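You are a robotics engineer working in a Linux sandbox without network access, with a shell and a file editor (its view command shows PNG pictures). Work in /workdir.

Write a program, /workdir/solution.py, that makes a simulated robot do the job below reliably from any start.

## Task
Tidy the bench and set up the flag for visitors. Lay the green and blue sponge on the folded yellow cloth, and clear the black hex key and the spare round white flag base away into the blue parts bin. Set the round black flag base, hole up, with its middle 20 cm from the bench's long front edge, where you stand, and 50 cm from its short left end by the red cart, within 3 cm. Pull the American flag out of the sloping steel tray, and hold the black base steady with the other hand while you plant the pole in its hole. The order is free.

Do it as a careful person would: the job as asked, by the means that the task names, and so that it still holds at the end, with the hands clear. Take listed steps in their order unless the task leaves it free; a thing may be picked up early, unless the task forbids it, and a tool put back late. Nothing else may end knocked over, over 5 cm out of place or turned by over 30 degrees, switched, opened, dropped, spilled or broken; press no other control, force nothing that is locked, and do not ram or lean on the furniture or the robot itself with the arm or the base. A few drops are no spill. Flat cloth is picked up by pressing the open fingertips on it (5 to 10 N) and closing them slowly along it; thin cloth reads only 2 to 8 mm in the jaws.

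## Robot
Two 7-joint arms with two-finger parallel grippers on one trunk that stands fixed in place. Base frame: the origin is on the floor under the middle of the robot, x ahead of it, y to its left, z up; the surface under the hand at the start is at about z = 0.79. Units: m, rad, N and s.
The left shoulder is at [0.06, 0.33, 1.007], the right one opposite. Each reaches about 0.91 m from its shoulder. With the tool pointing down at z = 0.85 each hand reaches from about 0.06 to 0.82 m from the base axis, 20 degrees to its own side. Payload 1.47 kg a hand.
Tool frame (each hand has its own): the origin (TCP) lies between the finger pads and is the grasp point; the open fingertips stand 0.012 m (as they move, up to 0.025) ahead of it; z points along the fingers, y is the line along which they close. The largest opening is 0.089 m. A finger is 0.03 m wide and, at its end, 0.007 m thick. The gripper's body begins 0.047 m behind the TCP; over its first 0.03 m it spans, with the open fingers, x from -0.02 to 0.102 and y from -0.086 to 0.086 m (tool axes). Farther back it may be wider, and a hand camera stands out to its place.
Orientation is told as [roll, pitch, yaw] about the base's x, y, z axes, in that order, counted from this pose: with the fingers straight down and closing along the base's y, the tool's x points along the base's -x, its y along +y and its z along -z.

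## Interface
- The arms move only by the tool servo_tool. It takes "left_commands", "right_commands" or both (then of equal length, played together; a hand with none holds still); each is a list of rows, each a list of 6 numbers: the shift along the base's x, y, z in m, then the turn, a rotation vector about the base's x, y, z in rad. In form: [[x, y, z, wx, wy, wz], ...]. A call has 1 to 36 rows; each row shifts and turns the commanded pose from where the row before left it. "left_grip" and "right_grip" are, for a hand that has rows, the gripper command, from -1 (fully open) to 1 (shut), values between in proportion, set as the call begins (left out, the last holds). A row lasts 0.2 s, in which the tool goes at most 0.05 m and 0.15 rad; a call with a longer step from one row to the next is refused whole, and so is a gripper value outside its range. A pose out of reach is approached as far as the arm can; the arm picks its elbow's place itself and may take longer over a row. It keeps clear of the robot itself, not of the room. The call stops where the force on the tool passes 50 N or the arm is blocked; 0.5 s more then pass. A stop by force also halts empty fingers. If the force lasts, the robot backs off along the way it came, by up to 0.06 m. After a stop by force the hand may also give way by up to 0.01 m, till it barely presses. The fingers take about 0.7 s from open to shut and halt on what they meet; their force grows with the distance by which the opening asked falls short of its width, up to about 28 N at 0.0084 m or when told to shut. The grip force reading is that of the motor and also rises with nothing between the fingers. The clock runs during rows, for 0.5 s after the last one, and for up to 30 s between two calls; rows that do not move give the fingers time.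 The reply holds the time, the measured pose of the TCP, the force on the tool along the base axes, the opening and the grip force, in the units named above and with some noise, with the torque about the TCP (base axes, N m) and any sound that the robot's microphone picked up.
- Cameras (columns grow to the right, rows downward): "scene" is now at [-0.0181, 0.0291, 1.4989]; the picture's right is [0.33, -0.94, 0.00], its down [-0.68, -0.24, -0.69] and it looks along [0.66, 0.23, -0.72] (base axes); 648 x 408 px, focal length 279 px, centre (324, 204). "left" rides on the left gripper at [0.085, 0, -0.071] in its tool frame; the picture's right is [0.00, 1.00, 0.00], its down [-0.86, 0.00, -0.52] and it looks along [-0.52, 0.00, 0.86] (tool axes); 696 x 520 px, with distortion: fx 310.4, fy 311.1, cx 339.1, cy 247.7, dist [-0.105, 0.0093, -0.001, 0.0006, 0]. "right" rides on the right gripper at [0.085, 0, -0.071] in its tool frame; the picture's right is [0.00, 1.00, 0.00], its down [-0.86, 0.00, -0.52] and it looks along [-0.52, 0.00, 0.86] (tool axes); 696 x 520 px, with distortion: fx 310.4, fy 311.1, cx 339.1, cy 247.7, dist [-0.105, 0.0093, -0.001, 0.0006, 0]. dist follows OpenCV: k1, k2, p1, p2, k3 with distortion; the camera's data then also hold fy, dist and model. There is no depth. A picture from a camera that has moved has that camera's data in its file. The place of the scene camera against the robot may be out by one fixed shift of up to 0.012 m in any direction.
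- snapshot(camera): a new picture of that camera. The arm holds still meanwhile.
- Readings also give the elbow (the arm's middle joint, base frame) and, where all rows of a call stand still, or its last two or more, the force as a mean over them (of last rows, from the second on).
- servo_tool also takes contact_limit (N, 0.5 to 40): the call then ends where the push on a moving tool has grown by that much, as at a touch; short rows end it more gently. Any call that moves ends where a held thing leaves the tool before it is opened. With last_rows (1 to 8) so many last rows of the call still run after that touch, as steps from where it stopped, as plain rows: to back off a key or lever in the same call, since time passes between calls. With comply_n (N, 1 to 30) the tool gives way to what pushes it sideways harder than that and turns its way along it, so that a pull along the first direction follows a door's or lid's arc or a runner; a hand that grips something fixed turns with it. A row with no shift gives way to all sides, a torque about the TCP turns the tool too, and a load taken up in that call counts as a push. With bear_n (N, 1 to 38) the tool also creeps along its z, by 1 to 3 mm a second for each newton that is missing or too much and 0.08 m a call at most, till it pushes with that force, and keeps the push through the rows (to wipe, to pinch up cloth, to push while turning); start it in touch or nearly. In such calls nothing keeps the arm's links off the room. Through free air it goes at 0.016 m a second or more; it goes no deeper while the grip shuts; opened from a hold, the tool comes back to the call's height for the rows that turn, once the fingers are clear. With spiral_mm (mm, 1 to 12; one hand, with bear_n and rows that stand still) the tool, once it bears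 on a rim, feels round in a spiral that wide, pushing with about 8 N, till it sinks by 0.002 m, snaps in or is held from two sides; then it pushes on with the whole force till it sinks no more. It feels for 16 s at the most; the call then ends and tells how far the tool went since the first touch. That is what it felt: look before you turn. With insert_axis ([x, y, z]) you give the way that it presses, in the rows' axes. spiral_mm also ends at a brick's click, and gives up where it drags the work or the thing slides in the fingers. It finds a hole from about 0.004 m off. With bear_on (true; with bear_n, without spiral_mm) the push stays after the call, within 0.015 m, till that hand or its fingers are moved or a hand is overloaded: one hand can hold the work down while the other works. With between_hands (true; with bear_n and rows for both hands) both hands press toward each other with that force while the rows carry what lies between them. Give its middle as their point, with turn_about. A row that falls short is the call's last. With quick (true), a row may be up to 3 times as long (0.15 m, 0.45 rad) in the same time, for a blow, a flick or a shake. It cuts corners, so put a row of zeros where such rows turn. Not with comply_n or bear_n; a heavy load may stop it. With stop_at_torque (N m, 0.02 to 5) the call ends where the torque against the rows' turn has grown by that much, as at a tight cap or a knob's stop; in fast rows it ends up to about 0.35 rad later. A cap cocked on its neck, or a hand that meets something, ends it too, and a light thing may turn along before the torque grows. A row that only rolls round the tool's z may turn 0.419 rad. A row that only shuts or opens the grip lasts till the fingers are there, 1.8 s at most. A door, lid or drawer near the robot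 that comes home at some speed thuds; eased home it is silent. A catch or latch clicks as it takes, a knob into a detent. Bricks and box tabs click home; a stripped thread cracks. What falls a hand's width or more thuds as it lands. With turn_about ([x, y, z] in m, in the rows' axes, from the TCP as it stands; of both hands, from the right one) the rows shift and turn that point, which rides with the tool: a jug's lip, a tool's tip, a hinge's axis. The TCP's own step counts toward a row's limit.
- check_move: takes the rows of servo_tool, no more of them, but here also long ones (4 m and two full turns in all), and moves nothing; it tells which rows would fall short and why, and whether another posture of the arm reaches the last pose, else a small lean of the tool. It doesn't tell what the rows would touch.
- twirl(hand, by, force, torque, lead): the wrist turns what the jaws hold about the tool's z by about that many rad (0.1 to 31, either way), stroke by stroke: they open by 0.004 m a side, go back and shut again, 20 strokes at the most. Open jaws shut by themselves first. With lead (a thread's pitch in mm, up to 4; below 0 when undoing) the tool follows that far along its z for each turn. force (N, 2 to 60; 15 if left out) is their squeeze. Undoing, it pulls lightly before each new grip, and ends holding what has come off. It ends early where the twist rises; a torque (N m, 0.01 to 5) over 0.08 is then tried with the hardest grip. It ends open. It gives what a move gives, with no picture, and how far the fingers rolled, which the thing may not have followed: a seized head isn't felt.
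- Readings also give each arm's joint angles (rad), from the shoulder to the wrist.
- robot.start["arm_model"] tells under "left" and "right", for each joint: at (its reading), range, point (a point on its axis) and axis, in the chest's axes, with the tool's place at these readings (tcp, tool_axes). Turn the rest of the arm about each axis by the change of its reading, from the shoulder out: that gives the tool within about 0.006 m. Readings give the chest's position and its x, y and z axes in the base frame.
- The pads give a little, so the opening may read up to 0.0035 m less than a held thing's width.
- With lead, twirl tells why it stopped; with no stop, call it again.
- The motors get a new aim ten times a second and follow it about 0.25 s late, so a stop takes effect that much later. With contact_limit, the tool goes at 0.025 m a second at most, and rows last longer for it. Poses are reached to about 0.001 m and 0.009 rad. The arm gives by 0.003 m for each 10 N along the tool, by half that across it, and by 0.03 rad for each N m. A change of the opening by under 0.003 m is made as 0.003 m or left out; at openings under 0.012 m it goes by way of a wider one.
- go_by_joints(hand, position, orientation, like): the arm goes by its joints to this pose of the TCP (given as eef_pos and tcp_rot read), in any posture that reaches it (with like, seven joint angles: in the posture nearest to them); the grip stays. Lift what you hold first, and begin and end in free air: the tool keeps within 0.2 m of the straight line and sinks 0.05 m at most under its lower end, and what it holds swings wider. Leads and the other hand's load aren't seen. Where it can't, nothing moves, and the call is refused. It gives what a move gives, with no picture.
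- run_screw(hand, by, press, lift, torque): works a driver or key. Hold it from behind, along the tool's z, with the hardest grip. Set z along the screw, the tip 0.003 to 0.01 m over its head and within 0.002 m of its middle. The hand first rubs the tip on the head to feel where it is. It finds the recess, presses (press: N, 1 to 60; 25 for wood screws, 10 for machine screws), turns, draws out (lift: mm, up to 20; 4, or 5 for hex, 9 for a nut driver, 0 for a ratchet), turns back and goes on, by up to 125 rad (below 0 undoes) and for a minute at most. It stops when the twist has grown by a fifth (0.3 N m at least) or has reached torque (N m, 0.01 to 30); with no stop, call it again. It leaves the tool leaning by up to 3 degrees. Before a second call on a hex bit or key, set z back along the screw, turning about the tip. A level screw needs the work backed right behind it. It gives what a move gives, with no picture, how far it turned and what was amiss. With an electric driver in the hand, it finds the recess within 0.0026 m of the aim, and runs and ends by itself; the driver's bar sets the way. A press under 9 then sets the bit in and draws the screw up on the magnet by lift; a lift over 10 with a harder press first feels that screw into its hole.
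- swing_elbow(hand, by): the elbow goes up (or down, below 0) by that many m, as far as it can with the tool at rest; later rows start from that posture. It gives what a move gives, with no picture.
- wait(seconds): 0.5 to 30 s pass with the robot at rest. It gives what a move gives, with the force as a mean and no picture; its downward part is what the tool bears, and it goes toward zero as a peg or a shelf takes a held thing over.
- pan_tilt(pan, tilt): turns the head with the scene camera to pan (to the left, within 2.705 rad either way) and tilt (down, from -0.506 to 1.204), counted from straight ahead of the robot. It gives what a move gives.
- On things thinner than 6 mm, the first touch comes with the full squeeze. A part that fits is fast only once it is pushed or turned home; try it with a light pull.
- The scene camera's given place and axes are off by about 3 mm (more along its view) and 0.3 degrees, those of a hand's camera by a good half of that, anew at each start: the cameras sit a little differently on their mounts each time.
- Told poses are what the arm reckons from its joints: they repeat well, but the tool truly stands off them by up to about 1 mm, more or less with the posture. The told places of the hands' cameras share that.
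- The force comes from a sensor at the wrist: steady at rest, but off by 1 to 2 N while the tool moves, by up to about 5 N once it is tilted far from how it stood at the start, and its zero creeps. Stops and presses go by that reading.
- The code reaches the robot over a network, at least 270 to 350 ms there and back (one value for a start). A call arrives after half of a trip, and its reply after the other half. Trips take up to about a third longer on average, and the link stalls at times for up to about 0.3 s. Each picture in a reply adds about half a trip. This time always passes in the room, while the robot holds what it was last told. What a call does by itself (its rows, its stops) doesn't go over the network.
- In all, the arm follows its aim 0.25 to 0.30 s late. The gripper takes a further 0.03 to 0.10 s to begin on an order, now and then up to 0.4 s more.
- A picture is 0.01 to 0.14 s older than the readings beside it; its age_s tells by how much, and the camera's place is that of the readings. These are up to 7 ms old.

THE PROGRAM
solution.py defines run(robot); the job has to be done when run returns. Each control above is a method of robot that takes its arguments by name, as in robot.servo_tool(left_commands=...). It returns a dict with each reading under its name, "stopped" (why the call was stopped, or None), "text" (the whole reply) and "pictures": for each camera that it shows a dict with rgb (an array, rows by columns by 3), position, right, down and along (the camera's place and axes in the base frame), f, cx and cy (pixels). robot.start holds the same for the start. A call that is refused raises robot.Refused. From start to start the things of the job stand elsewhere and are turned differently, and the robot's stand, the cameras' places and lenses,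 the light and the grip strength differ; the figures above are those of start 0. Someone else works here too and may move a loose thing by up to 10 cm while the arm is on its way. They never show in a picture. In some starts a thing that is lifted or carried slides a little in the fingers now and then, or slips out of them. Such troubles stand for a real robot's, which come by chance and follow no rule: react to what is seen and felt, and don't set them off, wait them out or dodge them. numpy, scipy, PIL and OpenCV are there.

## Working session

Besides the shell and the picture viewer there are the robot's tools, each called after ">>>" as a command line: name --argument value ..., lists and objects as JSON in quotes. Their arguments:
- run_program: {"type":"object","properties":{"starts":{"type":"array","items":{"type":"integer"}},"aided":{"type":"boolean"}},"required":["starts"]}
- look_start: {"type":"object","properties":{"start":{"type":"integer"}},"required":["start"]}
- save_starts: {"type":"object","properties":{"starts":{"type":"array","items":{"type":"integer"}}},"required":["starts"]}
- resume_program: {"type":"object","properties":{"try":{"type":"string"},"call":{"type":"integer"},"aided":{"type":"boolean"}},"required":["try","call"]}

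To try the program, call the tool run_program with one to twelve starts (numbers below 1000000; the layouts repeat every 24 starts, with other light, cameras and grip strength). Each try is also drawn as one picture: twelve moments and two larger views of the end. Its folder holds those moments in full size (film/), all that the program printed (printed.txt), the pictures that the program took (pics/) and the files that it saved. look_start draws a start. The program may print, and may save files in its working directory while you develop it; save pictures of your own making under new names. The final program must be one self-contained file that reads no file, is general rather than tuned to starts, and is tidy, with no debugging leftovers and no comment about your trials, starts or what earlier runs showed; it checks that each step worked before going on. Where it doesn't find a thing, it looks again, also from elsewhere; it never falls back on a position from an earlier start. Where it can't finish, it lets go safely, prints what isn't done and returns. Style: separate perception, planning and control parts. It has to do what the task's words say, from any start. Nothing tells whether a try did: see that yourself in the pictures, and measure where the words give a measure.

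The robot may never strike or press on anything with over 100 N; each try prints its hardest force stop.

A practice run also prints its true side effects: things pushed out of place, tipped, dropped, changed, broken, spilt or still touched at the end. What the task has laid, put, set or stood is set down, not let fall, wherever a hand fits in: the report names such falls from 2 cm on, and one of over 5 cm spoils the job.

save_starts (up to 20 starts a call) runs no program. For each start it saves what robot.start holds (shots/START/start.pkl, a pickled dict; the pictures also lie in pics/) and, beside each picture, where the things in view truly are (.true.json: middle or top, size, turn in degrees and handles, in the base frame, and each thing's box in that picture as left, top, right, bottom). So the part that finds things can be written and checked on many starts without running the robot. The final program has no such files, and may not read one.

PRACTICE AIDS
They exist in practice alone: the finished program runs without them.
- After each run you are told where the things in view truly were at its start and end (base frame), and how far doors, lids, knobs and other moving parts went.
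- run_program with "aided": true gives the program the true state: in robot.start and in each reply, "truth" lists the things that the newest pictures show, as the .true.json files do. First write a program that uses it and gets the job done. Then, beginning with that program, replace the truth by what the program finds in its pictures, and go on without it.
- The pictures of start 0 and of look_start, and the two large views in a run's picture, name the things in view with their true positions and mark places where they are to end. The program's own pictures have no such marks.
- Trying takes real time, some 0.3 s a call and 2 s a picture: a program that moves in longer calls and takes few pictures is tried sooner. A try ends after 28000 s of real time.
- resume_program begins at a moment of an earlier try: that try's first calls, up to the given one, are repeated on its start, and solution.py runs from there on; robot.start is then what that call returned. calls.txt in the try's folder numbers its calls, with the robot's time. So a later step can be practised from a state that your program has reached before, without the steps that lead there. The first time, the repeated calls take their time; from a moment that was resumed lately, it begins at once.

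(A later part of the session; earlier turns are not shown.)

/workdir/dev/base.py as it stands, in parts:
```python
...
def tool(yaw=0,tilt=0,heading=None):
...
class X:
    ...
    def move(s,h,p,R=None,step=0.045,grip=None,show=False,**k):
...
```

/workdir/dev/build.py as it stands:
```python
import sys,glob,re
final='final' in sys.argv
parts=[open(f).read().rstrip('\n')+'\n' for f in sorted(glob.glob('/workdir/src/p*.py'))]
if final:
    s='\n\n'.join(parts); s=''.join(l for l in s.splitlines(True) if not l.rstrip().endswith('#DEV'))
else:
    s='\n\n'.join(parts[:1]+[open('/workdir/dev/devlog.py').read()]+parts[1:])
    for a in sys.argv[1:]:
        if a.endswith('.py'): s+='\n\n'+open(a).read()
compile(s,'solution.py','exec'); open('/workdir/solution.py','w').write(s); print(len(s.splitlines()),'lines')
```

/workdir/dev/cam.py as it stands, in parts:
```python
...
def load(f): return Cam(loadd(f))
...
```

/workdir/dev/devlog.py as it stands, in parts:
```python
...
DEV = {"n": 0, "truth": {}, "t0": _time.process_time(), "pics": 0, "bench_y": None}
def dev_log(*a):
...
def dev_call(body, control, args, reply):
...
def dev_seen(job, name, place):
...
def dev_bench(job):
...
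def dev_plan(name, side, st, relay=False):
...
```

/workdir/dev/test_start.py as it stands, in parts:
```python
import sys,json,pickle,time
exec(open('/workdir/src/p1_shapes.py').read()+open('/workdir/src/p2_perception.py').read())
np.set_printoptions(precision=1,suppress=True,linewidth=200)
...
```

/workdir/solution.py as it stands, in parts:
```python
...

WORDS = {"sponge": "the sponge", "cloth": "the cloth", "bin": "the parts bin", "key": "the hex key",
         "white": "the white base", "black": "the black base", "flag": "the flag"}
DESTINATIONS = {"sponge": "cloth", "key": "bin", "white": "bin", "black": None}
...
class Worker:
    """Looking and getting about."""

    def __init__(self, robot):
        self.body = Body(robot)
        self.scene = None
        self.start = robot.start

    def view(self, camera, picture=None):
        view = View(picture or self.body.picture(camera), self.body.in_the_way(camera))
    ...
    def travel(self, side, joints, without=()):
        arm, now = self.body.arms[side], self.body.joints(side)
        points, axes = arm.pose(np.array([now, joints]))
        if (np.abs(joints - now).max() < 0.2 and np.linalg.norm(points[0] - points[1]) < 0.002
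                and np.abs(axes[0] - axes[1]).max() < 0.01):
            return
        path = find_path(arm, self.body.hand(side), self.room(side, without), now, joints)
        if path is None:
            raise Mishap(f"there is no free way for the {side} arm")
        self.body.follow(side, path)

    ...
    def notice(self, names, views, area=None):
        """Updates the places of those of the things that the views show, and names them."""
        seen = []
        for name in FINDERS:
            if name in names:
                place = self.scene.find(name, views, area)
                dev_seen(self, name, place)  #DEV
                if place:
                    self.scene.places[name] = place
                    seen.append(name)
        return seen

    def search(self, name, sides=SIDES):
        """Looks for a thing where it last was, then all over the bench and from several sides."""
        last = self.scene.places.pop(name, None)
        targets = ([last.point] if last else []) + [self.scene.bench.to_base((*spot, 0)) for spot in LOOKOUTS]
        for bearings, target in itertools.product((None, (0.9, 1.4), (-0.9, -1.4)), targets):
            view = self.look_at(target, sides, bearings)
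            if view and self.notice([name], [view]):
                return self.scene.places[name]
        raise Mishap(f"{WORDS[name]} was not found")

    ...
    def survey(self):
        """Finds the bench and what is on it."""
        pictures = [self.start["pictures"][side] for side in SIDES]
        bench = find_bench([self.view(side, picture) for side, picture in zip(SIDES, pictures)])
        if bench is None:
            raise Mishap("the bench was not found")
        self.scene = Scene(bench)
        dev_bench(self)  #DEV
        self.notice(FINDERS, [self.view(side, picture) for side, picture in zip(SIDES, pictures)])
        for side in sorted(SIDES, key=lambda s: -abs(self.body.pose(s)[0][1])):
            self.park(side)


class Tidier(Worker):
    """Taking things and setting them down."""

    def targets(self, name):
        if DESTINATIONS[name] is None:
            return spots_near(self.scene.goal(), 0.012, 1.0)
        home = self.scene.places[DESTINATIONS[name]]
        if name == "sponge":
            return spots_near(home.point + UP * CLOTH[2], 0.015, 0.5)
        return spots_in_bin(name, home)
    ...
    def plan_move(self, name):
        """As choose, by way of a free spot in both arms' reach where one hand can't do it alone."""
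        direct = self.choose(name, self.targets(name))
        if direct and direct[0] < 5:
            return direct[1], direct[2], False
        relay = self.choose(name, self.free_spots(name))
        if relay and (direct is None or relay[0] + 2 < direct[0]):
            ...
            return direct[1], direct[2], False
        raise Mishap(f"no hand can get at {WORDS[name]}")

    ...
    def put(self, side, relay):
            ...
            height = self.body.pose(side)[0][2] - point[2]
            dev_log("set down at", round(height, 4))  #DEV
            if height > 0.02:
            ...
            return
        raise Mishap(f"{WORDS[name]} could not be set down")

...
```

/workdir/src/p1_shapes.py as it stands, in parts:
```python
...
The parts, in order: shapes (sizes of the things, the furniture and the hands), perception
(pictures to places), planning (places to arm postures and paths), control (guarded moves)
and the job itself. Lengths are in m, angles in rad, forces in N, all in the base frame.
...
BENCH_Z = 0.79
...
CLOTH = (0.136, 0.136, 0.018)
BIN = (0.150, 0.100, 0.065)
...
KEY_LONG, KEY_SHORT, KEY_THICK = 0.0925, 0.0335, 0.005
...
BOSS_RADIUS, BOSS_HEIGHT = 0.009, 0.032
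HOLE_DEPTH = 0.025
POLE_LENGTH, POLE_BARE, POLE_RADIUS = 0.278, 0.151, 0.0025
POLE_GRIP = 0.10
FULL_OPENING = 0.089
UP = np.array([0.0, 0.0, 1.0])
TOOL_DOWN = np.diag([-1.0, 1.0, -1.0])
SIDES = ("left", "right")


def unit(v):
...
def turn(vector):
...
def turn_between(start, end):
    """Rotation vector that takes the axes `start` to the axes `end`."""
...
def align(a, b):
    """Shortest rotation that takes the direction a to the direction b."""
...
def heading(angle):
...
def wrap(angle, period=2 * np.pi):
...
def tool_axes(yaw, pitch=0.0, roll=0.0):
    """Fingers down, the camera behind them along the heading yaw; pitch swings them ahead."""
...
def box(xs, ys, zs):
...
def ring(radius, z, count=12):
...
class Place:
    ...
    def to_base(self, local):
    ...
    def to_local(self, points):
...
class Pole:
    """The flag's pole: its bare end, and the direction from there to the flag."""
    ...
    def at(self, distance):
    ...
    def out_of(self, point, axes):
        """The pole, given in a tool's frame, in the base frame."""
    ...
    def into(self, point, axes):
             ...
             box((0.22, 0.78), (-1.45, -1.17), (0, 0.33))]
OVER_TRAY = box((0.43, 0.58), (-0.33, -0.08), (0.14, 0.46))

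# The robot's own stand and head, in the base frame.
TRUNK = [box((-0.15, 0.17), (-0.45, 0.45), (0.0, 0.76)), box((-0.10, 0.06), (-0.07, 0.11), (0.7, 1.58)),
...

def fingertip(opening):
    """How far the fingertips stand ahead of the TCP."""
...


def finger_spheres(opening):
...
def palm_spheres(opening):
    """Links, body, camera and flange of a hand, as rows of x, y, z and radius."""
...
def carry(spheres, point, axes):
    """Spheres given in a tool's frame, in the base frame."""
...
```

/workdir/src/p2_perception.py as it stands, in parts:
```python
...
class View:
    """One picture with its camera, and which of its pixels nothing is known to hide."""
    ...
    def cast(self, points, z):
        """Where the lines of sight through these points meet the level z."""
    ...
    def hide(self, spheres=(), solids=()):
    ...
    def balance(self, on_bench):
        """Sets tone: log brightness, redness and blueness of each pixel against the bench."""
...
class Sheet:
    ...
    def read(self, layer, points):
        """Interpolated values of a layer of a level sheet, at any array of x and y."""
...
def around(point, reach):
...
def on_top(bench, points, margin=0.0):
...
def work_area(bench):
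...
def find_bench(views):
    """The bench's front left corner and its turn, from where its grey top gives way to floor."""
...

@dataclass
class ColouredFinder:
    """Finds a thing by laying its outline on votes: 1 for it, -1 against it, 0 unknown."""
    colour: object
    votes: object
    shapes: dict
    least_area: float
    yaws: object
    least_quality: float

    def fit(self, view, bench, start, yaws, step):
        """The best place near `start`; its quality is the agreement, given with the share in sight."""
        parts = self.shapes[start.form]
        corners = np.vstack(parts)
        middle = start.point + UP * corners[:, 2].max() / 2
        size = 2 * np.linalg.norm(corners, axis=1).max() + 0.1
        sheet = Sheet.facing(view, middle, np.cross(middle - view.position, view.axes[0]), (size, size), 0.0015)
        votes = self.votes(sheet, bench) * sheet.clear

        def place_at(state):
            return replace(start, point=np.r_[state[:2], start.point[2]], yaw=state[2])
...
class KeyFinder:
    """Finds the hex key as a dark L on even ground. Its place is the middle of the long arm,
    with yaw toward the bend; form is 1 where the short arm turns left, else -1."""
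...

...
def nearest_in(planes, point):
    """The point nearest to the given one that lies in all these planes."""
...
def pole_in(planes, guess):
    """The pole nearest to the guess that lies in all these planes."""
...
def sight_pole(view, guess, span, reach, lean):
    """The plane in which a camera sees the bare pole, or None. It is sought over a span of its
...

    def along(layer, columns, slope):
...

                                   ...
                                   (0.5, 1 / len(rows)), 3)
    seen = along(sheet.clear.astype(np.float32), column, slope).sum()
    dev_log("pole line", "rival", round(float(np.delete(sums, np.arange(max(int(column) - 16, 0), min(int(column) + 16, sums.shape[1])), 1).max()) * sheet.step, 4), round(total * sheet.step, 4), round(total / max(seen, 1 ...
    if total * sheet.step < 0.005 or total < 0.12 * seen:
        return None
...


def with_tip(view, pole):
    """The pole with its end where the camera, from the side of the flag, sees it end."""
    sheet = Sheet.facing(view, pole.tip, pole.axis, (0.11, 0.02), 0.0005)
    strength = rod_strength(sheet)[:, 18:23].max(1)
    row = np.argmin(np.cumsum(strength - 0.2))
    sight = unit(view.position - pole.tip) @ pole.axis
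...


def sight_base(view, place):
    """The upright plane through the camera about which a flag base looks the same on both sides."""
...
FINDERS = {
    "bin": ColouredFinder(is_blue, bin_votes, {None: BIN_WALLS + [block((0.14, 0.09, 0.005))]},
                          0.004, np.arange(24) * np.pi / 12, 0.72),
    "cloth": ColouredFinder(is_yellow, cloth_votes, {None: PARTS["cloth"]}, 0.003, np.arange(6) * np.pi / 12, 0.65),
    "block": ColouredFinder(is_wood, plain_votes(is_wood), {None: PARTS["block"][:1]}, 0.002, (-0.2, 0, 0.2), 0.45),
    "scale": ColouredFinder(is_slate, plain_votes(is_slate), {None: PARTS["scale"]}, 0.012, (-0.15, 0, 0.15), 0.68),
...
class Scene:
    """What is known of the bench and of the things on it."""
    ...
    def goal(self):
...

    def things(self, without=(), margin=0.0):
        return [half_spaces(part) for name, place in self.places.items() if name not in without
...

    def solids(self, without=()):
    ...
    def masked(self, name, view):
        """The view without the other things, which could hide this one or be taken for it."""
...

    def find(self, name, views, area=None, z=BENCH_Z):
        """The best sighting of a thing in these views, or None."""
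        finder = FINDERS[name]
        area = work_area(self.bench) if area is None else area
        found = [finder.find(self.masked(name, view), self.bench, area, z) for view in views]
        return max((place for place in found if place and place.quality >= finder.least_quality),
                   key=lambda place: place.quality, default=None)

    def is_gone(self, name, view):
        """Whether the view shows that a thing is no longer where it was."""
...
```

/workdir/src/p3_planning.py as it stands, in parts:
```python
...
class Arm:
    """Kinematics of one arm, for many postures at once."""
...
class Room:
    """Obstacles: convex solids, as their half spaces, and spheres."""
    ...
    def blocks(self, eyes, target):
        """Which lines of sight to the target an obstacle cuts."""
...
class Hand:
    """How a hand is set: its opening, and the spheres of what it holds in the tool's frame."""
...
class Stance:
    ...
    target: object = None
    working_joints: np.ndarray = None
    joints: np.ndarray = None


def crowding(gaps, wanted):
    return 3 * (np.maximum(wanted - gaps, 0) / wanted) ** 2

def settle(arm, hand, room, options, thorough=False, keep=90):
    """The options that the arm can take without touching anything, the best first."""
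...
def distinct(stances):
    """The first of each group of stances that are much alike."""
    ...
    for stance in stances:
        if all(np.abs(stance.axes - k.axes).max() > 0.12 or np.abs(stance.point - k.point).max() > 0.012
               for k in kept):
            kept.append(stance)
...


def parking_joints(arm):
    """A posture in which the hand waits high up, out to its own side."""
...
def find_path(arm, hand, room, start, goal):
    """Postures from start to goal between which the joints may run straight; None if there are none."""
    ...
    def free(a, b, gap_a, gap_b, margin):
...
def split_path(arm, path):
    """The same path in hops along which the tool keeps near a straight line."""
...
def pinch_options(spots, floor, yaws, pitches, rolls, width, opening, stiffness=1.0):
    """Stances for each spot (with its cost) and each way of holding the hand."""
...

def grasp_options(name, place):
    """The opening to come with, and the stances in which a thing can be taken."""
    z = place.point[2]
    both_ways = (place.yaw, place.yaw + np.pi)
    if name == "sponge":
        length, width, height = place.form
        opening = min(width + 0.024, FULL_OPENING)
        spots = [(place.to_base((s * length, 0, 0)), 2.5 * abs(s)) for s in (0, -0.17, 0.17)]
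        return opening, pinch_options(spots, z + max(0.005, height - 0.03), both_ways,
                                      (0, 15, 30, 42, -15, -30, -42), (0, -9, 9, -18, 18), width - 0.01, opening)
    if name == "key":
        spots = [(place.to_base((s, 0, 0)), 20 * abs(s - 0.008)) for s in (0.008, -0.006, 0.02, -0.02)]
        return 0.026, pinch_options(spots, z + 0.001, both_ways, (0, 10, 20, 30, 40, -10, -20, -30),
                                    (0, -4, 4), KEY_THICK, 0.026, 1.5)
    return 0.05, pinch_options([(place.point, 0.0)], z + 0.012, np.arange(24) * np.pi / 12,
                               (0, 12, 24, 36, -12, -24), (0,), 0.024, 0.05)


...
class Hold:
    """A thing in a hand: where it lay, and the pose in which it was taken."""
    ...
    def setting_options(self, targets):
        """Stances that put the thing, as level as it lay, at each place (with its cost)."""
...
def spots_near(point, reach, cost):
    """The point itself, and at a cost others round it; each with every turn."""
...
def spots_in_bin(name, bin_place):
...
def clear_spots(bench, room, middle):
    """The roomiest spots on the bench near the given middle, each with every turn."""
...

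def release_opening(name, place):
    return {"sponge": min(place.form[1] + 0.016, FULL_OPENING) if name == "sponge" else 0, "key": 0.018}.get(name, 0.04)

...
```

```bash
cd /workdir; python3 - <<'EOF'
import re
def sub(p,a,b,cnt=1):
    s=open(p).read(); assert a in s,(p,a); open(p,'w').write(s.replace(a,b,cnt))
P1,P2,P3,P4='src/p1_shapes.py','src/p2_perception.py','src/p3_planning.py','src/p4_control.py'
# shapes
sub(P1,'''OVER_TRAY = box((0.43, 0.58), (-0.33, -0.08), (0.14, 0.46))
''','''OVER_TRAY = box((0.43, 0.58), (-0.33, -0.08), (0.14, 0.46))
TRAY_TOP_CORNER, TRAY_NORMAL = (0.48, -0.275, 0.155), (0.0, 0.259, 0.966)
''')
sub(P1,'''def fingertip(opening):''','''def flag_parts(pole, ahead):
    """The convex parts of the standing flag, whose cloth hangs to the left of the heading `ahead`."""
    stick = (pole.at(np.array([0, POLE_LENGTH]))[:, None] + ring(0.005, 0, 4)).reshape(-1, 3)
    fly = [pole.at(height) + 0.12 * heading(ahead + angle) for height in (0.09, 0.2) for angle in (0, 0.65, 1.3)]
    return [stick, np.vstack([pole.at(np.array([POLE_BARE, POLE_LENGTH])), fly])]


def fingertip(opening):''')
# perception
sub(P2,'''    row = np.argmin(np.cumsum(strength - 0.2))''','''    row = np.argmin(np.cumsum(strength - 0.6 * np.median(strength[-40:])))''')
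sub(P2,'''    seen = along(sheet.clear.astype(np.float32), column, slope).sum()
''','''    seen = along(sheet.clear.astype(np.float32), column, slope).sum()
''')
sub(P2,'''    if total * sheet.step < 0.005 or total < 0.12 * seen:''','''    if total * sheet.step < 0.008 or total < 0.2 * seen:''')
sub(P2,'''    def things(self, without=(), margin=0.0):''','''    def upright_in_tray(self):
        """A pole that stands square on the tray's upper end: where to begin looking for the flag."""
        return Pole(self.bench.to_base(TRAY_TOP_CORNER), turn(UP * self.bench.yaw) @ TRAY_NORMAL)

    def lies_on(self, support, point, margin=0.0):
        if support not in self.places:
            return False
        size = {"cloth": CLOTH, "bin": BIN}[support]
        return bool(np.all(np.abs(self.places[support].to_local(point)[:2]) < np.array(size[:2]) / 2 - margin))

    def is_home(self, name):
        """Whether a thing lies where the job wants it."""
        point = self.places[name].point
        if HOMES[name] is None:
            return np.linalg.norm((point - self.goal())[:2]) < 0.02
        return self.lies_on(HOMES[name], point, 0.035 if name == "sponge" else 0.005)

    def things(self, without=(), margin=0.0):''')
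sub(P2,'''    def find(self, name, views, area=None, z=BENCH_Z):
        """The best sighting of a thing in these views, or None."""
        finder = FINDERS[name]
        area = work_area(self.bench) if area is None else area
        found = [finder.find(self.masked(name, view), self.bench, area, z) for view in views]
        return max((place for place in found if place and place.quality >= finder.least_quality),
                   key=lambda place: place.quality, default=None)
''','''    def find_in(self, name, view, area):
        finder, view = FINDERS[name], self.masked(name, view)
        place = finder.find(view, self.bench, area, BENCH_Z)
        if place and name in HOMES:
            raised = view.cast(place.point, BENCH_Z + CLOTH[2])
            if self.lies_on("cloth", raised):
                return finder.find(view, self.bench, around(raised, 0.06), raised[2])
        return place

    def find(self, name, views, area=None):
        """The best sighting of a thing in these views, or None."""
        found = [self.find_in(name, view, work_area(self.bench) if area is None else area) for view in views]
        return max((place for place in found if place and place.quality >= FINDERS[name].least_quality),
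                   key=lambda place: place.quality, default=None)
''')
sub(P1,'''SIDES = ("left", "right")
''','''SIDES = ("left", "right")
HOMES = {"sponge": "cloth", "key": "bin", "white": "bin", "black": None}
''')
# planning
s=open(P3).read()
a=s.index("def release_opening"); s=s[:a]+'''def follow_thing(name, stance, before, after):
    """A stance carried along with the thing that it is meant for; None if that has moved far."""
    period = {"cloth": np.pi / 2, "white": 1e-6, "black": 1e-6}.get(name, np.pi)
    angle = wrap(after.yaw - before.yaw, period)
    if after.distance(before) > 0.014 or abs(angle) > 0.25:
        return None
    spin = turn(UP * angle * (name != "cloth"))
    return replace(stance, point=after.point + spin @ (stance.point - before.point), axes=spin @ stance.axes)


POLE_OPENING, BASE_OPENING = 0.034, 0.046
HOVER = 0.06


def pole_options(pole):
    """Stances that take the bare pole at a slant, the camera below the hand."""
    options = []
    for bearing, slant, (distance, cost) in itertools.product(np.radians(np.arange(-75, 46, 15)), (48, 56),
                                                              ((POLE_GRIP, 0.0), (POLE_GRIP + 0.012, 0.3))):
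        axes = align(UP, pole.axis) @ tool_axes(bearing, np.radians(slant))
        options.append(Stance(pole.at(distance) - 0.011 * axes[:, 2], axes, -0.07 * unit(axes[:, 2] * (1, 1, 0.5)),
                              cost + 0.6 * abs(bearing + 0.15) + 0.02 * (slant - 48)))
    return options


def steadying_options(place):
    """Stances that hold a base's boss from the side with the fingertips, leaving the hole free."""
    options = []
    for bearing in np.radians(np.arange(20, 171, 10)):
        point = place.point + UP * 0.041 - 0.0115 * heading(bearing)
        options += [Stance(point, tool_axes(bearing, np.radians(47)), UP * 0.08 - reach * heading(bearing), cost, bearing)
                    for reach, cost in ((0.055, 0.0), (0.03, 0.5))]
    return options


def planting_options(held, axes, place, opposite):
    """Stances with the held pole upright on the floor of the base's hole, well apart from the other hand."""
    upright = align(axes @ held.axis, UP) @ axes
    upright = turn(-UP * np.arctan2(upright[1, 2], upright[0, 2])) @ upright
    options = []
    for apart in np.radians(np.arange(100, 151, 10)):
        turned = turn(UP * (opposite - apart)) @ upright
        point = place.point + UP * (BOSS_HEIGHT - HOLE_DEPTH) - turned @ held.tip
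        options.append(Stance(point, turned, UP * (HOLE_DEPTH + HOVER), 1.5 * abs(apart - np.radians(120))))
    return options


class HoleGuess:
    """Where the hole may be, about a first estimate, given the spots at which the pole didn't go in."""

    def __init__(self, spread=0.001, play=0.0006):
        self.spots = box(*[np.arange(-0.004, 0.0041, 0.0002)] * 2)
        self.odds = np.exp(-np.linalg.norm(self.spots, axis=1) / spread)
        self.play = play

    def rule_out(self, spot):
        self.odds *= 1 - 0.85 * np.exp(-(np.linalg.norm(self.spots - spot, axis=1) / self.play) ** 4)

    def best(self):
        side = int(np.sqrt(len(self.odds)))
        return self.spots[np.argmax(cv2.GaussianBlur(self.odds.reshape(side, side), (0, 0), 2))]


CAMERA_AT = np.array([0.085, 0.0, -0.071])


def viewing_options(target, distance, bearings, pitches, room):
    """Stances from which the hand's camera sees a point just past the fingertips; the first pitch is best."""
    sight = unit((-0.36, 0, 0.93))
    options = []
    for yaw, pitch, reach in itertools.product(bearings, np.radians(pitches), (1, 0.75)):
        axes = tool_axes(yaw, pitch)
        point = target - axes @ (CAMERA_AT + sight * distance * reach)
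        options.append(Stance(point, axes, np.zeros(3), 0.8 * abs(pitch - np.radians(pitches[0])) + 1 - reach))
    eyes = np.array([o.point + o.axes @ CAMERA_AT for o in options])
    return [o for o, hidden in zip(options, room.blocks(eyes, target + UP * 0.04)) if not hidden]
'''
s=s.replace('''def grasp_options(name, place):
    """The opening to come with, and the stances in which a thing can be taken."""
    z = place.point[2]
''','''@dataclass
class Jaws:
    """The openings with which a thing is met, squeezed and let go, and the most that it reads when held."""
    meet: float
    squeeze: float
    release: float
    widest: float


def jaws_for(name, place):
    if name == "sponge":
        width = place.form[1]
        return Jaws(width + 0.024, 2 * width / 3, width + 0.016, width + 0.005)
    return Jaws(0.026, 0.0, 0.018, 0.009) if name == "key" else Jaws(0.05, 0.0, 0.04, 0.03)


def grasp_options(name, place):
    """The stances in which a thing can be taken."""
    z, opening = place.point[2], jaws_for(name, place).meet
''')
s=s.replace('''        opening = min(width + 0.024, FULL_OPENING)
        spots''','''        spots''')
s=s.replace('''        return opening, pinch_options(spots, z + max(0.005, height - 0.03), both_ways,
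                                      (0, 15''','''        return pinch_options(spots, z + max(0.005, height - 0.03), both_ways,
                             (0, 15''')
s=s.replace('''        return 0.026, pinch_options(spots, z + 0.001, both_ways, (0, 10, 20, 30, 40, -10, -20, -30),
                                    (0, -4, 4), KEY_THICK, 0.026, 1.5)
    return 0.05, pinch_options([(place.point, 0.0)], z + 0.012, np.arange(24) * np.pi / 12,
                               (0, 12, 24, 36, -12, -24), (0,), 0.024, 0.05)''','''        return pinch_options(spots, z + 0.001, both_ways, (0, 10, 20, 30, 40, -10, -20, -30),
                             (0, -4, 4), KEY_THICK, opening, 1.5)
    return pinch_options([(place.point, 0.0)], z + 0.012, np.arange(24) * np.pi / 12,
                         (0, 12, 24, 36, -12, -24), (0,), 0.024, opening)''')
s=s.replace('''    joints: np.ndarray = None

''','''    joints: np.ndarray = None

    def is_like(self, other):
        return np.abs(self.axes - other.axes).max() < 0.12 and np.abs(self.point - other.point).max() < 0.012

''',1)
s=s.replace('''        if all(np.abs(stance.axes - k.axes).max() > 0.12 or np.abs(stance.point - k.point).max() > 0.012
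               for k in kept):''','''        if not any(stance.is_like(other) for other in kept):''')
s=s.replace('''@dataclass
class Stance:''','''def whole_arm(arm, hand, joints, point, axes):
    """The spheres of an arm with its hand and load."""
    palm, ends = hand.spheres(point[None], axes[None])
    return np.vstack([arm.spheres(joints)[0], palm[0], ends[0]])


@dataclass
class Stance:''')
open(P3,'w').write(s)
EOF
cat > src/p4_control.py <<'EOF'
# ======================================================================================
# Control
# ======================================================================================

class Mishap(Exception):
    """A step did not end as it should."""


class Refusal(Mishap):
    """The robot would not make a move."""


class Body:
    """The robot's controls, with its latest readings and what each hand holds."""

    def __init__(self, robot):
        self.robot, self.readings = robot, robot.start
        self.arms = {side: Arm(robot.start, side) for side in SIDES}
        self.holds = dict.fromkeys(SIDES)

    def call(self, control, **arguments):
        """Runs one of the robot's controls, and checks that what was held is still held."""
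        try:
            reply = getattr(self.robot, control)(**arguments)
        except self.robot.Refused as refusal:
            dev_log("REFUSED", control, refusal)  #DEV
            raise Refusal(f"a move was refused ({refusal})") from refusal
        if "left_eef_pos" in reply:
            self.readings = reply
        dev_call(self, control, arguments, reply)  #DEV
        for side in SIDES:
            if self.holds[side] and not self.grips(side):
                self.holds[side] = None
                raise Mishap(f"the {side} hand lost what it held")
        return reply

    def reading(self, side, name):
        return np.array(self.readings[f"{side}_{name}"], float)

    def joints(self, side):
        return self.reading(side, "joint angles")

    def width(self, side):
        return float(self.reading(side, "width"))

    def grips(self, side):
        return self.width(side) > 0.0015 and self.reading(side, "grip_force") > 1.5

    def pose(self, side):
        axes = Rotation.from_euler("xyz", self.reading(side, "tcp_rot")).as_matrix() @ TOOL_DOWN
        return self.reading(side, "eef_pos"), axes

    def hand(self, side):
        hold = self.holds[side]
        return Hand(self.width(side), hold.spheres()) if hold else Hand(self.width(side))

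    def spheres(self, side):
        return whole_arm(self.arms[side], self.hand(side), self.joints(side), *self.pose(side))

    def own_hand(self, camera):
        """Spheres of the hand on which a camera rides."""
        opening = self.width(camera)
        return carry(np.vstack([finger_spheres(opening), palm_spheres(opening)[:-2]]), *self.pose(camera))

    def in_the_way(self, camera):
        """Spheres of the robot that may hide things from a camera."""
        spheres = [self.own_hand(side) if side == camera else self.spheres(side) for side in SIDES]
        return np.vstack(spheres) + (0, 0, 0, 0.003)

    def picture(self, camera):
        return self.call("snapshot", camera=camera)["pictures"][camera]

    def glide(self, side, point, axes=None, step=0.03, limit=None):
        """Moves the tool straight; with a limit, only till it touches. True if it got there."""
        start, start_axes = self.pose(side)
        shift = point - start
        spin = np.zeros(3) if axes is None else turn_between(start_axes, axes)
        count = int(np.ceil(max(np.linalg.norm(shift) / step, np.linalg.norm(spin) / 0.1, 1)))
        row = (np.r_[shift, spin] / count).tolist()
        guard = {} if limit is None else {"contact_limit": limit}
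        for done in range(0, count, 36):
            rows = {f"{side}_commands": [row] * min(36, count - done)}
            if self.call("servo_tool", **rows, **guard)["stopped"]:
                return False
        return True

    def shift(self, side, by, **how):
        return self.glide(side, self.pose(side)[0] + by, **how)

    def grip(self, side, opening):
        """Drives the fingers toward an opening."""
        command = float(np.clip(1 - 2 * opening / FULL_OPENING, -1, 1))
        self.call("servo_tool", **{f"{side}_commands": [[0.0] * 6] * 4, f"{side}_grip": command})

    def let_go(self, side, opening):
        self.holds[side] = None
        self.grip(side, opening)

    def hop(self, side, joints):
        """Goes to a posture by the joints; where that is refused, in halves and at last by the tool."""
        (point,), (axes,) = self.arms[side].pose(joints)
        angles = Rotation.from_matrix(axes @ TOOL_DOWN).as_euler("xyz")
        try:
            arrived = not self.call("go_by_joints", hand=side, position=point.tolist(),
                                    orientation=angles.tolist(), like=joints.tolist())["stopped"]
        except Refusal:
            if np.abs(joints - self.joints(side)).max() > 0.3:
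                self.hop(side, (joints + self.joints(side)) / 2)
                return self.hop(side, joints)
            arrived = self.glide(side, point, axes, step=0.015)
        if not arrived or np.abs(self.joints(side) - joints).max() > 0.5:
            raise Mishap(f"the {side} arm did not get where it was sent")
        return None

    def follow(self, side, path):
        """Goes through the postures of a path."""
        for joints in split_path(self.arms[side], path):
            self.hop(side, joints)
EOF
cat > src/p5_job.py <<'EOF'
# ======================================================================================
# The job
# ======================================================================================

WORDS = {"sponge": "the sponge", "cloth": "the cloth", "bin": "the parts bin", "key": "the hex key",
         "white": "the white base", "black": "the black base", "flag": "the flag"}
RESTS_ON = {"sponge": ("cloth",), "key": (), "white": ("key",), "black": ()}
LOOKOUTS = ((0.42, -0.68), (0.28, -0.28), (0.22, -0.58), (0.50, -0.42), (0.38, -0.10), (0.15, -0.85))
ALL_ROUND = np.arange(12) * np.pi / 6


def other(side):
    return SIDES[1 - SIDES.index(side)]


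class Worker:
    """Looking and getting about."""

    def __init__(self, robot):
        self.body = Body(robot)
        self.scene = None
        self.start = robot.start
        self.failed = []

    def free_hands(self):
        return [side for side in SIDES if self.body.holds[side] is None]

    def balanced(self, view):
        return view.balance(lambda points: on_top(self.scene.bench, points, 0.01))

    def view(self, camera, picture=None):
        """A view of the bench, without what the robot, its load and the tray hide."""
        view = View(picture or self.body.picture(camera), self.body.in_the_way(camera), self.scene.tray)
        if isinstance(self.body.holds.get(camera), Hold):
            view.hide(carry(self.body.holds[camera].spheres(), *self.body.pose(camera)) + (0, 0, 0, 0.008))
        return self.balanced(view)

    def room(self, side, without=(), alone=False):
        spheres = np.zeros((0, 4)) if alone else self.body.spheres(other(side)) + (0, 0, 0, 0.005)
        return Room(self.scene.solids(without), spheres)

    def stances(self, side, hand, room, options, thorough=False):
        """The options that can be taken, the best first; those like a failed one count as worse."""
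        options = [replace(o, cost=o.cost + 1.5 * sum(o.is_like(f) for f in self.failed)) for o in options]
        return settle(self.body.arms[side], hand, room, options, thorough)

    def travel(self, side, joints):
        arm, now = self.body.arms[side], self.body.joints(side)
        points, axes = arm.pose(np.array([now, joints]))
        if (np.abs(joints - now).max() < 0.2 and np.linalg.norm(points[0] - points[1]) < 0.002
                and np.abs(axes[0] - axes[1]).max() < 0.01):
            return
        path = find_path(arm, self.body.hand(side), self.room(side), now, joints)
        if path is None:
            raise Mishap(f"there is no free way for the {side} arm")
        self.body.follow(side, path)

    def park(self, side):
        self.travel(side, parking_joints(self.body.arms[side]))

    def aim(self, target, sides, bearings=ALL_ROUND, pitches=(-8, 10, 30, 50), distance=0.36):
        """Brings one of the hands' cameras to bear on a point. Tells which, or None if none can."""
        choices = []
        for side in sides:
            options = viewing_options(target, distance, bearings, pitches, self.room(side, ("flag",), True))
            choices += [(stance.cost + 0.15 * np.abs(stance.joints - self.body.joints(side)).max(), side, stance)
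                        for stance in self.stances(side, self.body.hand(side), self.room(side, alone=True), options)]
        if not choices:
            return None
        _, side, stance = min(choices, key=lambda choice: choice[0])
        self.park(other(side))
        self.travel(side, stance.joints)
        return side

    def notice(self, names, views, area=None):
        """Updates the places of those of the things that the views show, and names them."""
        seen = []
        for name in FINDERS:
            if name in names:
                place = self.scene.find(name, views, area)
                dev_seen(self, name, place)  #DEV
                if place:
                    self.scene.places[name] = place
                    seen.append(name)
        return seen

    def search(self, name, near=None):
        """Looks for a thing near a point, then all over the bench and from several sides."""
        self.scene.places.pop(name, None)
        targets = ([] if near is None else [near]) + [self.scene.bench.to_base((*spot, 0)) for spot in LOOKOUTS]
        for bearings, target in itertools.product((ALL_ROUND, (0.9, 1.4), (-0.9, -1.4)), targets):
            side = self.aim(target, self.free_hands(), bearings)
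            if side and self.notice([name], [self.view(side)]):
                return
        raise Mishap(f"{WORDS[name]} was not found")

    def bench_from(self, pictures):
        views = [View(picture, self.body.in_the_way(camera)) for camera, picture in pictures.items()]
        return find_bench([view.balance(lambda p: (np.abs(p[..., 0] - 0.56) < 0.14) & (np.abs(p[..., 1]) < 0.4))
                           for view in views])

    def survey(self):
        """Finds the bench and what is on it."""
        pictures = {side: self.start["pictures"][side] for side in SIDES}
        bench = self.bench_from(pictures)
        for pan in (0.5, 0.1, 0.9):
            if bench is None:
                self.body.call("pan_tilt", pan=pan, tilt=0.95)
                bench = self.bench_from({camera: self.body.picture(camera) for camera in ("scene", *SIDES)})
        if bench is None:
            raise Mishap("the bench was not found")
        self.scene = Scene(bench)
        dev_bench(self)  #DEV
        self.notice(FINDERS, [self.view(side, picture) for side, picture in pictures.items()])
        for side in sorted(SIDES, key=lambda s: -abs(self.body.pose(s)[0][1])):
            self.park(side)
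        for spot in LOOKOUTS[:2]:
            missing = [name for name in FINDERS if name not in self.scene.places]
            side = missing and self.aim(bench.to_base((*spot, 0)), SIDES)
            if side:
                self.notice(missing, [self.view(side)])


class Tidier(Worker):
    """Taking things and setting them down."""

    def targets(self, name):
        if HOMES[name] is None:
            return spots_near(self.scene.goal(), 0.012, 1.0)
        home = self.scene.places[HOMES[name]]
        if name == "sponge":
            return spots_near(home.point + UP * CLOTH[2], 0.015, 0.5)
        return spots_in_bin(name, home)

    def free_spots(self, name):
        return clear_spots(self.scene.bench, self.room("left", (name,), True), self.scene.goal())

    def settings(self, side, hold, targets):
        hand = Hand(jaws_for(hold.name, hold.place).release, hold.spheres())
        room = self.room(side, (hold.name, *RESTS_ON[hold.name]), True)
        return self.stances(side, hand, room, hold.setting_options(targets))

    def choose(self, name, targets):
        """The cost, the hand and the grasp with which a thing is best brought to one of the targets."""
        place = self.scene.places[name]
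        hand, options = Hand(jaws_for(name, place).meet), grasp_options(name, place)
        plans = []
        for side in self.free_hands():
            for grasp in distinct(self.stances(side, hand, self.room(side, (name,), True), options, True))[:24]:
                if plans and grasp.cost + 0.2 > min(plan[0] for plan in plans):
                    break
                settings = self.settings(side, Hold(name, place, grasp.point, grasp.axes), targets)
                if settings:
                    plans.append((grasp.cost + settings[0].cost, side, grasp))
        return min(plans, key=lambda plan: plan[0], default=None)

    def plan_move(self, name):
        """The hand and the grasp for a thing, and whether it has to go by way of a free spot."""
        direct = self.choose(name, self.targets(name))
        if direct and direct[0] < 5:
            return direct[1], direct[2], False
        relay = self.choose(name, self.free_spots(name))
        if relay and (direct is None or relay[0] + 2 < direct[0]):
            return relay[1], relay[2], True
        if direct:
            return direct[1], direct[2], False
        raise Mishap(f"no hand can get at {WORDS[name]}")

    def check_place(self, side, name, stance):
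        """Looks at the thing that a stance is meant for. Gives the stance, corrected, or None if it has moved."""
        planned, view = self.scene.places[name], self.view(side)
        reach = 0.03 if name in ("key", "white", "black") else 0.09
        if self.notice([name], [view], around(planned.point, reach)):
            return follow_thing(name, stance, planned, self.scene.places[name])
        if not self.scene.is_gone(name, view):
            return stance
        if not self.notice([name], [view]):
            self.search(name, planned.point)
        return None

    def take(self, side, name, grasp):
        """Picks a thing up. False if it is no longer where the grasp was planned."""
        body, jaws = self.body, jaws_for(name, self.scene.places[name])
        self.park(other(side))
        body.grip(side, jaws.meet)
        self.travel(side, grasp.joints)
        grasp = self.check_place(side, name, grasp)
        if grasp is None:
            return False
        body.glide(side, grasp.point + grasp.back, grasp.axes)
        down = body.glide(side, grasp.point + UP * 0.005 * (name == "key"), step=0.004, limit=4)
        if down and not self.scene.is_gone(name, self.view(side)):
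            if name == "key":
                body.glide(side, grasp.point - UP * 0.005, step=0.001, limit=3)
                body.shift(side, -UP * 0.0012)
            body.grip(side, jaws.squeeze)
            if body.grips(side) and body.width(side) < jaws.widest:
                body.holds[side] = Hold(name, self.scene.places.pop(name), *body.pose(side))
                body.shift(side, UP * 0.01, step=0.005)
                body.shift(side, grasp.back - UP * 0.01, step=0.015)
                return True
            body.grip(side, jaws.meet)
        self.failed.append(grasp)
        body.glide(side, grasp.point + grasp.back)
        if not self.notice([name], [self.view(side)]):
            self.search(name, grasp.point)
        return False

    def lower(self, side, setting):
        """Lowers what a hand holds till it rests, and lets go. False if it meets something on the way."""
        body, hold = self.body, self.body.holds[side]
        body.glide(side, setting.point + setting.back, setting.axes)
        if body.glide(side, setting.point + UP * 0.025, step=0.004, limit=4):
            body.glide(side, setting.point - UP * 0.006, step=0.0015, limit=2.5)
        height = body.pose(side)[0][2] - setting.point[2]
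        dev_log("set down at", round(height, 4))  #DEV
        if height < 0.02:
            body.let_go(side, jaws_for(hold.name, hold.place).release)
            body.shift(side, UP * 0.03, step=0.01)
        body.glide(side, setting.point + setting.back)
        return body.holds[side] is None

    def put(self, side, relay):
        """Sets down what a hand holds, where it belongs or on a free spot, and looks where it lies."""
        hold = self.body.holds[side]
        name, home = hold.name, None if relay else HOMES[hold.name]
        for _ in range(6):
            settings = self.settings(side, hold, self.free_spots(name) if relay else self.targets(name))
            if not settings:
                break
            now = self.body.joints(side)
            setting = min(settings, key=lambda s: s.cost + 0.1 * np.abs(s.joints - now).max())
            dev_plan(name + " set", side, setting, relay)  #DEV
            self.park(other(side))
            self.travel(side, setting.joints)
            setting = self.check_place(side, home, setting) if home else setting
            if setting and self.lower(side, setting):
                return self.check_setting(side, hold, setting.target, home)
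            self.failed += [setting] if setting else []
        raise Mishap(f"{WORDS[name]} could not be set down")

    def check_setting(self, side, hold, target, home):
        """Finds a thing that was just let go. Low in the bin it may be out of sight."""
        view = self.view(side)
        stayed = home is None or not self.scene.is_gone(home, view)
        if not stayed:
            self.search(home, target.point)
        if stayed and self.notice([hold.name], [view], around(target.point, 0.12)):
            return
        if stayed and home == "bin":
            self.scene.places[hold.name] = replace(target, form=hold.place.form)
        else:
            self.search(hold.name, target.point)

    def clear_hands(self):
        """After a mishap: sets down what is held, if there is room, and raises the hands off the bench."""
        for side in SIDES:
            hold = self.body.holds[side]
            if isinstance(hold, Hold):
                self.put(side, relay=True)
            elif hold is None:
                self.body.grip(side, max(self.body.width(side), 0.03))
                self.body.shift(side, UP * max(BENCH_Z + 0.13 - self.body.pose(side)[0][2], 0), step=0.015)

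    def bring(self, name):
        """Brings a thing to where it belongs, however often it is moved or slips."""
        lost_at = None
        for _ in range(8):
            for needed in filter(None, (HOMES[name], name)):
                if needed not in self.scene.places:
                    self.search(needed, lost_at)
            if self.scene.is_home(name):
                return
            side, grasp, relay = self.plan_move(name)
            dev_plan(name, side, grasp, relay)  #DEV
            try:
                if self.take(side, name, grasp):
                    self.put(side, relay)
            except Mishap as mishap:
                print(f"With {WORDS[name]}: {mishap}.")
                lost_at = np.r_[self.body.pose(side)[0][:2], BENCH_Z]
                self.failed.append(grasp)
                self.clear_hands()
        raise Mishap("too many tries failed")


class Planter(Tidier):
    """Taking the flag with the left hand, and planting it while the right one holds the base."""

    def close_view(self, side):
        """A view for the pole, which stands in front of everything but the camera's own hand."""
        return self.balanced(View(self.body.picture(side), self.body.own_hand(side)))

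    def find_flag(self):
        """The pole in the tray, from two views at least half a radian apart."""
        guess, planes = self.scene.upright_in_tray(), []
        for bearing in (-0.7, 0.35, -0.3, 0.6, -1.0, 0.05):
            if self.aim(guess.at(0.09), ["left"], [bearing], (54, 45, 62), 0.27):
                plane = sight_pole(self.close_view("left"), guess, (0.03, 0.15), 0.09, 0.25)
                partners = [known for known in planes if plane is not None and abs(known[:3] @ plane[:3]) < 0.88]
                if partners:
                    return pole_in([partners[-1], plane], guess)
                planes += [] if plane is None else [plane]
        raise Mishap("the flag was not found in the tray")

    def pull_flag(self):
        body = self.body
        body.grip("left", POLE_OPENING)
        pole = self.find_flag()
        dev_pole("in tray", pole)  #DEV
        grasps = self.stances("left", Hand(POLE_OPENING), self.room("left", ("flag",)), pole_options(pole))
        if not grasps:
            raise Mishap("the flag is out of reach")
        grasp = grasps[0]
        dev_plan("pole", "left", grasp)  #DEV
        self.scene.flag_solids = flag_parts(pole, self.scene.bench.yaw)
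        self.travel("left", grasp.joints)
        plane = sight_pole(self.close_view("left"), pole, (0.04, 0.14), 0.012, 0.08)
        if plane is None:
            raise Mishap("the pole is not where it seemed to be")
        seen = pole_in([plane], pole)
        if body.glide("left", grasp.point + seen.at(POLE_GRIP) - pole.at(POLE_GRIP), step=0.004, limit=3):
            body.grip("left", 0.0)
            if body.grips("left") and body.width("left") < 0.009:
                body.holds["left"] = seen.into(*body.pose("left"))
                if body.shift("left", seen.axis * 0.06, step=0.004, limit=12):
                    self.scene.flag_solids = []
                    body.shift("left", -0.08 * heading(self.scene.bench.yaw), step=0.02)
                    return
        self.failed.append(grasp)
        body.let_go("left", POLE_OPENING)
        body.shift("left", grasp.back, step=0.01)
        raise Mishap("the pole could not be pulled out")

    def plan_planting(self):
        """A stance for each hand at the base, clear of one another."""
        place, held, arm = self.scene.places["black"], self.body.holds["left"], self.body.arms["right"]
        hand = Hand(self.body.width("left"), held.spheres()[5:])
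        plans = []
        for steadying in self.stances("right", Hand(BASE_OPENING), self.room("right", ("black",), True),
                                      steadying_options(place), True):
            if plans and steadying.cost > min(plan[0] for plan in plans):
                break
            right = whole_arm(arm, Hand(2 * BOSS_RADIUS), steadying.working_joints, steadying.point, steadying.axes)
            options = planting_options(held, self.body.pose("left")[1], place, steadying.target)
            plantings = self.stances("left", hand, Room(self.scene.solids(("black",)), right), options)
            plans += [(steadying.cost + planting.cost, steadying, planting) for planting in plantings[:1]]
        if not plans:
            raise Mishap("the hands can't both get at the base")
        return min(plans, key=lambda plan: plan[0])[1:]

    def held_pole(self):
        return self.body.holds["left"].out_of(*self.body.pose("left"))

    def measure_pole(self, views, reach, lean):
        """Corrects how the pole lies in the left hand, from a view of each hand's camera."""
        guess = self.held_pole()
        planes = [sight_pole(view, guess, (0.004, 0.07), reach, lean) for view in views]
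        if any(plane is None for plane in planes):
            raise Mishap("the pole was not seen in the hand")
        pole = with_tip(views[0], pole_in(planes, guess))
        dev_pole("held", pole)  #DEV
        self.body.holds["left"] = pole.into(*self.body.pose("left"))

    def steady_base(self, steadying):
        """Takes hold of the base under the hovering pole, and tells where the mouth of its hole is."""
        body, planned = self.body, self.scene.places["black"]
        body.grip("right", BASE_OPENING)
        self.travel("right", steadying.joints)
        if self.check_place("right", "black", steadying) is None:
            raise Mishap("the black base has moved")
        views, place = [self.close_view(side) for side in SIDES], self.scene.places["black"]
        self.measure_pole(views, 0.03, 0.35)
        place.point = nearest_in([sight_base(view, place) for view in views], place.point)
        dev_seen(self, "black", place)  #DEV
        if body.glide("right", steadying.point + place.point - planned.point, step=0.004, limit=4):
            body.grip("right", 0.0)
            if 0.014 < body.width("right") < 0.028:
                place.point = nearest_in([sight_base(self.close_view("right"), place)], place.point)
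                return place.point + UP * BOSS_HEIGHT
        self.failed.append(steadying)
        raise Mishap("the black base could not be held")

    def move_tip(self, point, **how):
        """Brings the pole's tip to a point, with the pole upright."""
        held, axes = self.body.holds["left"], self.body.pose("left")[1]
        axes = align(axes @ held.axis, UP) @ axes
        return self.body.glide("left", point - axes @ held.tip, axes, **how)

    def feel_for_hole(self, mouth):
        """Taps the pole lightly round the hole's likely place till it goes in. Tells the height of the rim."""
        guess, rim, rise = HoleGuess(), mouth[2], 0.006
        for _ in range(14):
            self.move_tip(np.r_[mouth[:2] + guess.best(), rim + rise], step=0.002)
            if self.body.shift("left", -UP * (rise + 0.006), step=0.001, limit=2):
                return rim
            tip = self.held_pole().tip
            dev_log("tap", (tip - mouth) * 1e3)  #DEV
            guess.rule_out((tip - mouth)[:2])
            rim, rise = tip[2], 0.003
            self.body.shift("left", UP * rise)
        return None

    def insert(self, mouth):
        """Lines the pole up over the hole by both cameras, and pushes it home."""
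        for _ in range(3):
            self.move_tip(self.held_pole().tip * UP + mouth * (1, 1, 0), step=0.004)
            if not self.move_tip(mouth + UP * 0.009, step=0.004, limit=3):
                break
            views = [self.close_view(side) for side in SIDES]
            self.measure_pole(views, 0.008, 0.12)
            mouth = nearest_in([sight_base(views[1], self.scene.places["black"])], mouth)
            rim = self.feel_for_hole(mouth)
            if rim is not None:
                home = not self.body.shift("left", -UP * HOLE_DEPTH, step=0.0015, limit=5)
                depth = rim - self.held_pole().tip[2]
                dev_log("depth", depth, home)  #DEV
                if home and depth > HOLE_DEPTH - 0.005:
                    return
                self.body.shift("left", UP * (depth + 0.009), step=0.003)
        raise Mishap("the pole did not go into the hole")

    def leave_base(self, steadying):
        self.body.grip("right", BASE_OPENING)
        self.body.shift("right", steadying.back * (0.4, 0.4, 0.15), step=0.005)
        self.body.glide("right", steadying.point + steadying.back, step=0.015)

    def plant(self):
        """Plants the held flag in the base and lets go of both."""
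        body = self.body
        steadying, planting = self.plan_planting()
        dev_plan("steady", "right", steadying)  #DEV
        dev_plan("plant", "left", planting)  #DEV
        self.park("right")
        self.travel("left", planting.joints)
        try:
            self.insert(self.steady_base(steadying))
            pole, ahead = self.held_pole(), unit(body.pose("left")[1][:, 2] * (1, 1, 0))
            body.let_go("left", POLE_OPENING)
            body.shift("left", -0.05 * ahead + 0.03 * UP, step=0.008)
            self.scene.flag_solids = flag_parts(pole, np.arctan2(ahead[1], ahead[0]))
        finally:
            if body.holds["left"]:
                body.shift("left", UP * max(planting.point[2] + planting.back[2] - body.pose("left")[0][2], 0), step=0.005)
            if body.pose("right")[0][2] < steadying.point[2] + 0.06:
                self.leave_base(steadying)

    def flag_stands(self):
        """Whether both hands' cameras, from where they are, see the pole upright on the base."""
        upright = Pole(self.scene.places["black"].point + UP * (BOSS_HEIGHT - HOLE_DEPTH), UP)
        planes = [sight_pole(self.close_view(side), upright, (0.035, 0.12), 0.012, 0.1) for side in SIDES]
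        return all(plane is not None for plane in planes)

    def set_up_flag(self):
        for _ in range(6):
            self.bring("black")
            try:
                if self.body.holds["left"] is None:
                    self.pull_flag()
                self.plant()
                if self.flag_stands():
                    return
            except Mishap as mishap:
                print(f"With the flag: {mishap}.")
        raise Mishap("too many tries failed")


def run(robot):
    job = Planter(robot)
    job.survey()
    for name in HOMES:
        try:
            job.bring(name)
        except Mishap as mishap:
            print("NOT DONE", name, mishap)
    job.set_up_flag()
    for side in SIDES:
        job.park(side)
EOF
cat >> dev/devlog.py <<'EOF'
def dev_pole(what, pole):
    t = DEV["truth"].get("flag")
    dev_log("pole", what, pole.tip, pole.axis, "centre", pole.at(0.139), "truth", t and (t["centre"], t.get("tilt")), DEV["truth"].get("hole", {}).get("top"))
EOF
python3 dev/build.py; python3 -m pyflakes solution.py 2>&1 | head
```

```text
1970 lines
python3.13: No module named pyflakes
```

>>> run_program --starts '[0]' --aided true

```text
start 0: the program crashed; ended at 313 s after 135 calls; force stops 0; side effects: flag is still touched; picture: runs/013_start0/film.png
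truly, at the start (base frame, m): sponge middle [0.713, 0.174, 0.806]; folded cleaning cloth middle [0.478, 0.298, 0.8], turned -106.0 degrees; flag desk stand middle [0.668, 0.011, 0.806], turned 26.0 degrees; demo bench top [0.69, -0.16, 0.79], turned -90.0 degrees; small american flag middle [0.778, 0.282, 1.081], turned 124.0 degrees; black stand's hole top [0.668, 0.011, 0.797], turned 26.0 degrees; flag desk stand middle [0.651, 0.325, 0.806], turned -115.0 degrees; parts bin middle [0.361, 0.103, 0.822], turned -3.0 degrees; hex key middle [0.622, 0.125, 0.792], turned 82.0 degrees
truly, at the end (base frame, m): sponge middle [0.489, 0.291, 0.826]; folded cleaning cloth middle [0.478, 0.298, 0.8], turned -106.0 degrees; flag desk stand middle [0.507, 0.035, 0.806], turned 11.0 degrees; small american flag middle [0.509, 0.031, 1.021], turned 128.0 degrees; black stand's hole top [0.507, 0.035, 0.797], turned 11.0 degrees; flag desk stand middle [0.361, 0.098, 0.822], turned -76.0 degrees; parts bin middle [0.361, 0.103, 0.822], turned -3.0 degrees; flag cloth middle [0.533, 0.065, 1.054], its own corners [[0.507, 0.034, 1.033], [0.553, 0.102, 0.976], [0.605, 0.033, 1.031], [0.507, 0.034, 1.134]], 38% lying open; pin block middle [0.63, -0.224, 0.803], turned -90.0 degrees; kitchen scale middle [0.83, -0.204, 0.799], turned -90.0 degrees
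truly, parts that move: kitchen scale tare button slides from 0 (shut) to 2 (open) mm: -0 at the start, -0 to -0 on the way, -0 at the end
ip': 1.0} p [0.5134 0.0175 0.833 ] w 0.0161 gf 27.8 F [1.2 0.3 1.7] t 298.6 cpu 28  
[126]    snap right
[126] base line -0.0024 peak 1.88
[127]    servo l  p [0.4978 0.0331 0.9901] w 0.0047 gf 26.3 F [0.  0.3 0.7] t 300.2 cpu 28  
[128]    servo l {'contact_limit': 3} p [0.4998 0.0331 0.9432] w 0.0047 gf 26.1 F [-0.3  0.1  0.3] t 303.4 cpu 28  
[129]    snap left
[130]    snap right
[131]    servo l  p [0.4998 0.0333 0.99  ] w 0.0047 gf 25.8 F [-0.2  0.2  0.2] t 307.3 cpu 28  
[132]    servo r {'right_grip': -0.03} p [0.5128 0.0174 0.832 ] w 0.046 gf 0.0 F [ 0.9 -0.3 -0.7] t 309.3 cpu 28  
[133]    servo r  p [ 0.5204 -0.0032  0.8441] w 0.046 gf 0.1 F [ 0.8 -0.2 -0.6] t 311.4 cpu 28  
[134]    servo r  p [ 0.5293 -0.0314  0.9104] w 0.046 gf 0.0 F [ 0.9  0.1 -0.9] t 313.2 cpu 28  
Traceback (most recent call last):
  File "solution.py", line 1968, in run
    job.set_up_flag()
    ~~~~~~~~~~~~~~~^^
  File "solution.py", line 1952, in set_up_flag
    self.plant()
    ~~~~~~~~~~^^
  File "solution.py", line 1929, in plant
    self.insert(self.steady_base(steadying))
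    ~~~~~~~~~~~^^^^^^^^^^^^^^^^^^^^^^^^^^^^^
  File "solution.py", line 1903, in insert
    self.measure_pole(views, 0.008, 0.12)
    ~~~~~~~~~~~~~~~~~^^^^^^^^^^^^^^^^^^^^
  File "solution.py", line 1850, in measure_pole
    planes = [sight_pole(view, guess, (0.004, 0.07), reach, lean) for view in views]
              ~~~~~~~~~~^^^^^^^^^^^^^^^^^^^^^^^^^^^^^^^^^^^^^^^^^
  File "solution.py", line 770, in sight_pole
    dev_log("pole line", "rival", round(float(np.delete(sums, np.arange(max(int(column) - 16, 0), min(int(column) + 16, sums.shape[1])), 1).max()) * sheet.step, 4), round(total * sheet.step, 4), round(total / max(seen, 1), 2), "seen", round(seen * sheet.step, 3), "off", round(column * sheet.step - reach, 4), "slope", round(slope, 3))  #DEV
                                              ~~~~~~~~~~~~~~~~~~~~~~~~~~~~~~~~~~~~~~~~~~~~~~~~~~~~~~~~~~~~~~~~~~~~~~~~~~~~~~~~~~~~~~~~~~~~~~~~~^^
ValueError: zero-size array to reduction operation maximum which has no identity
```

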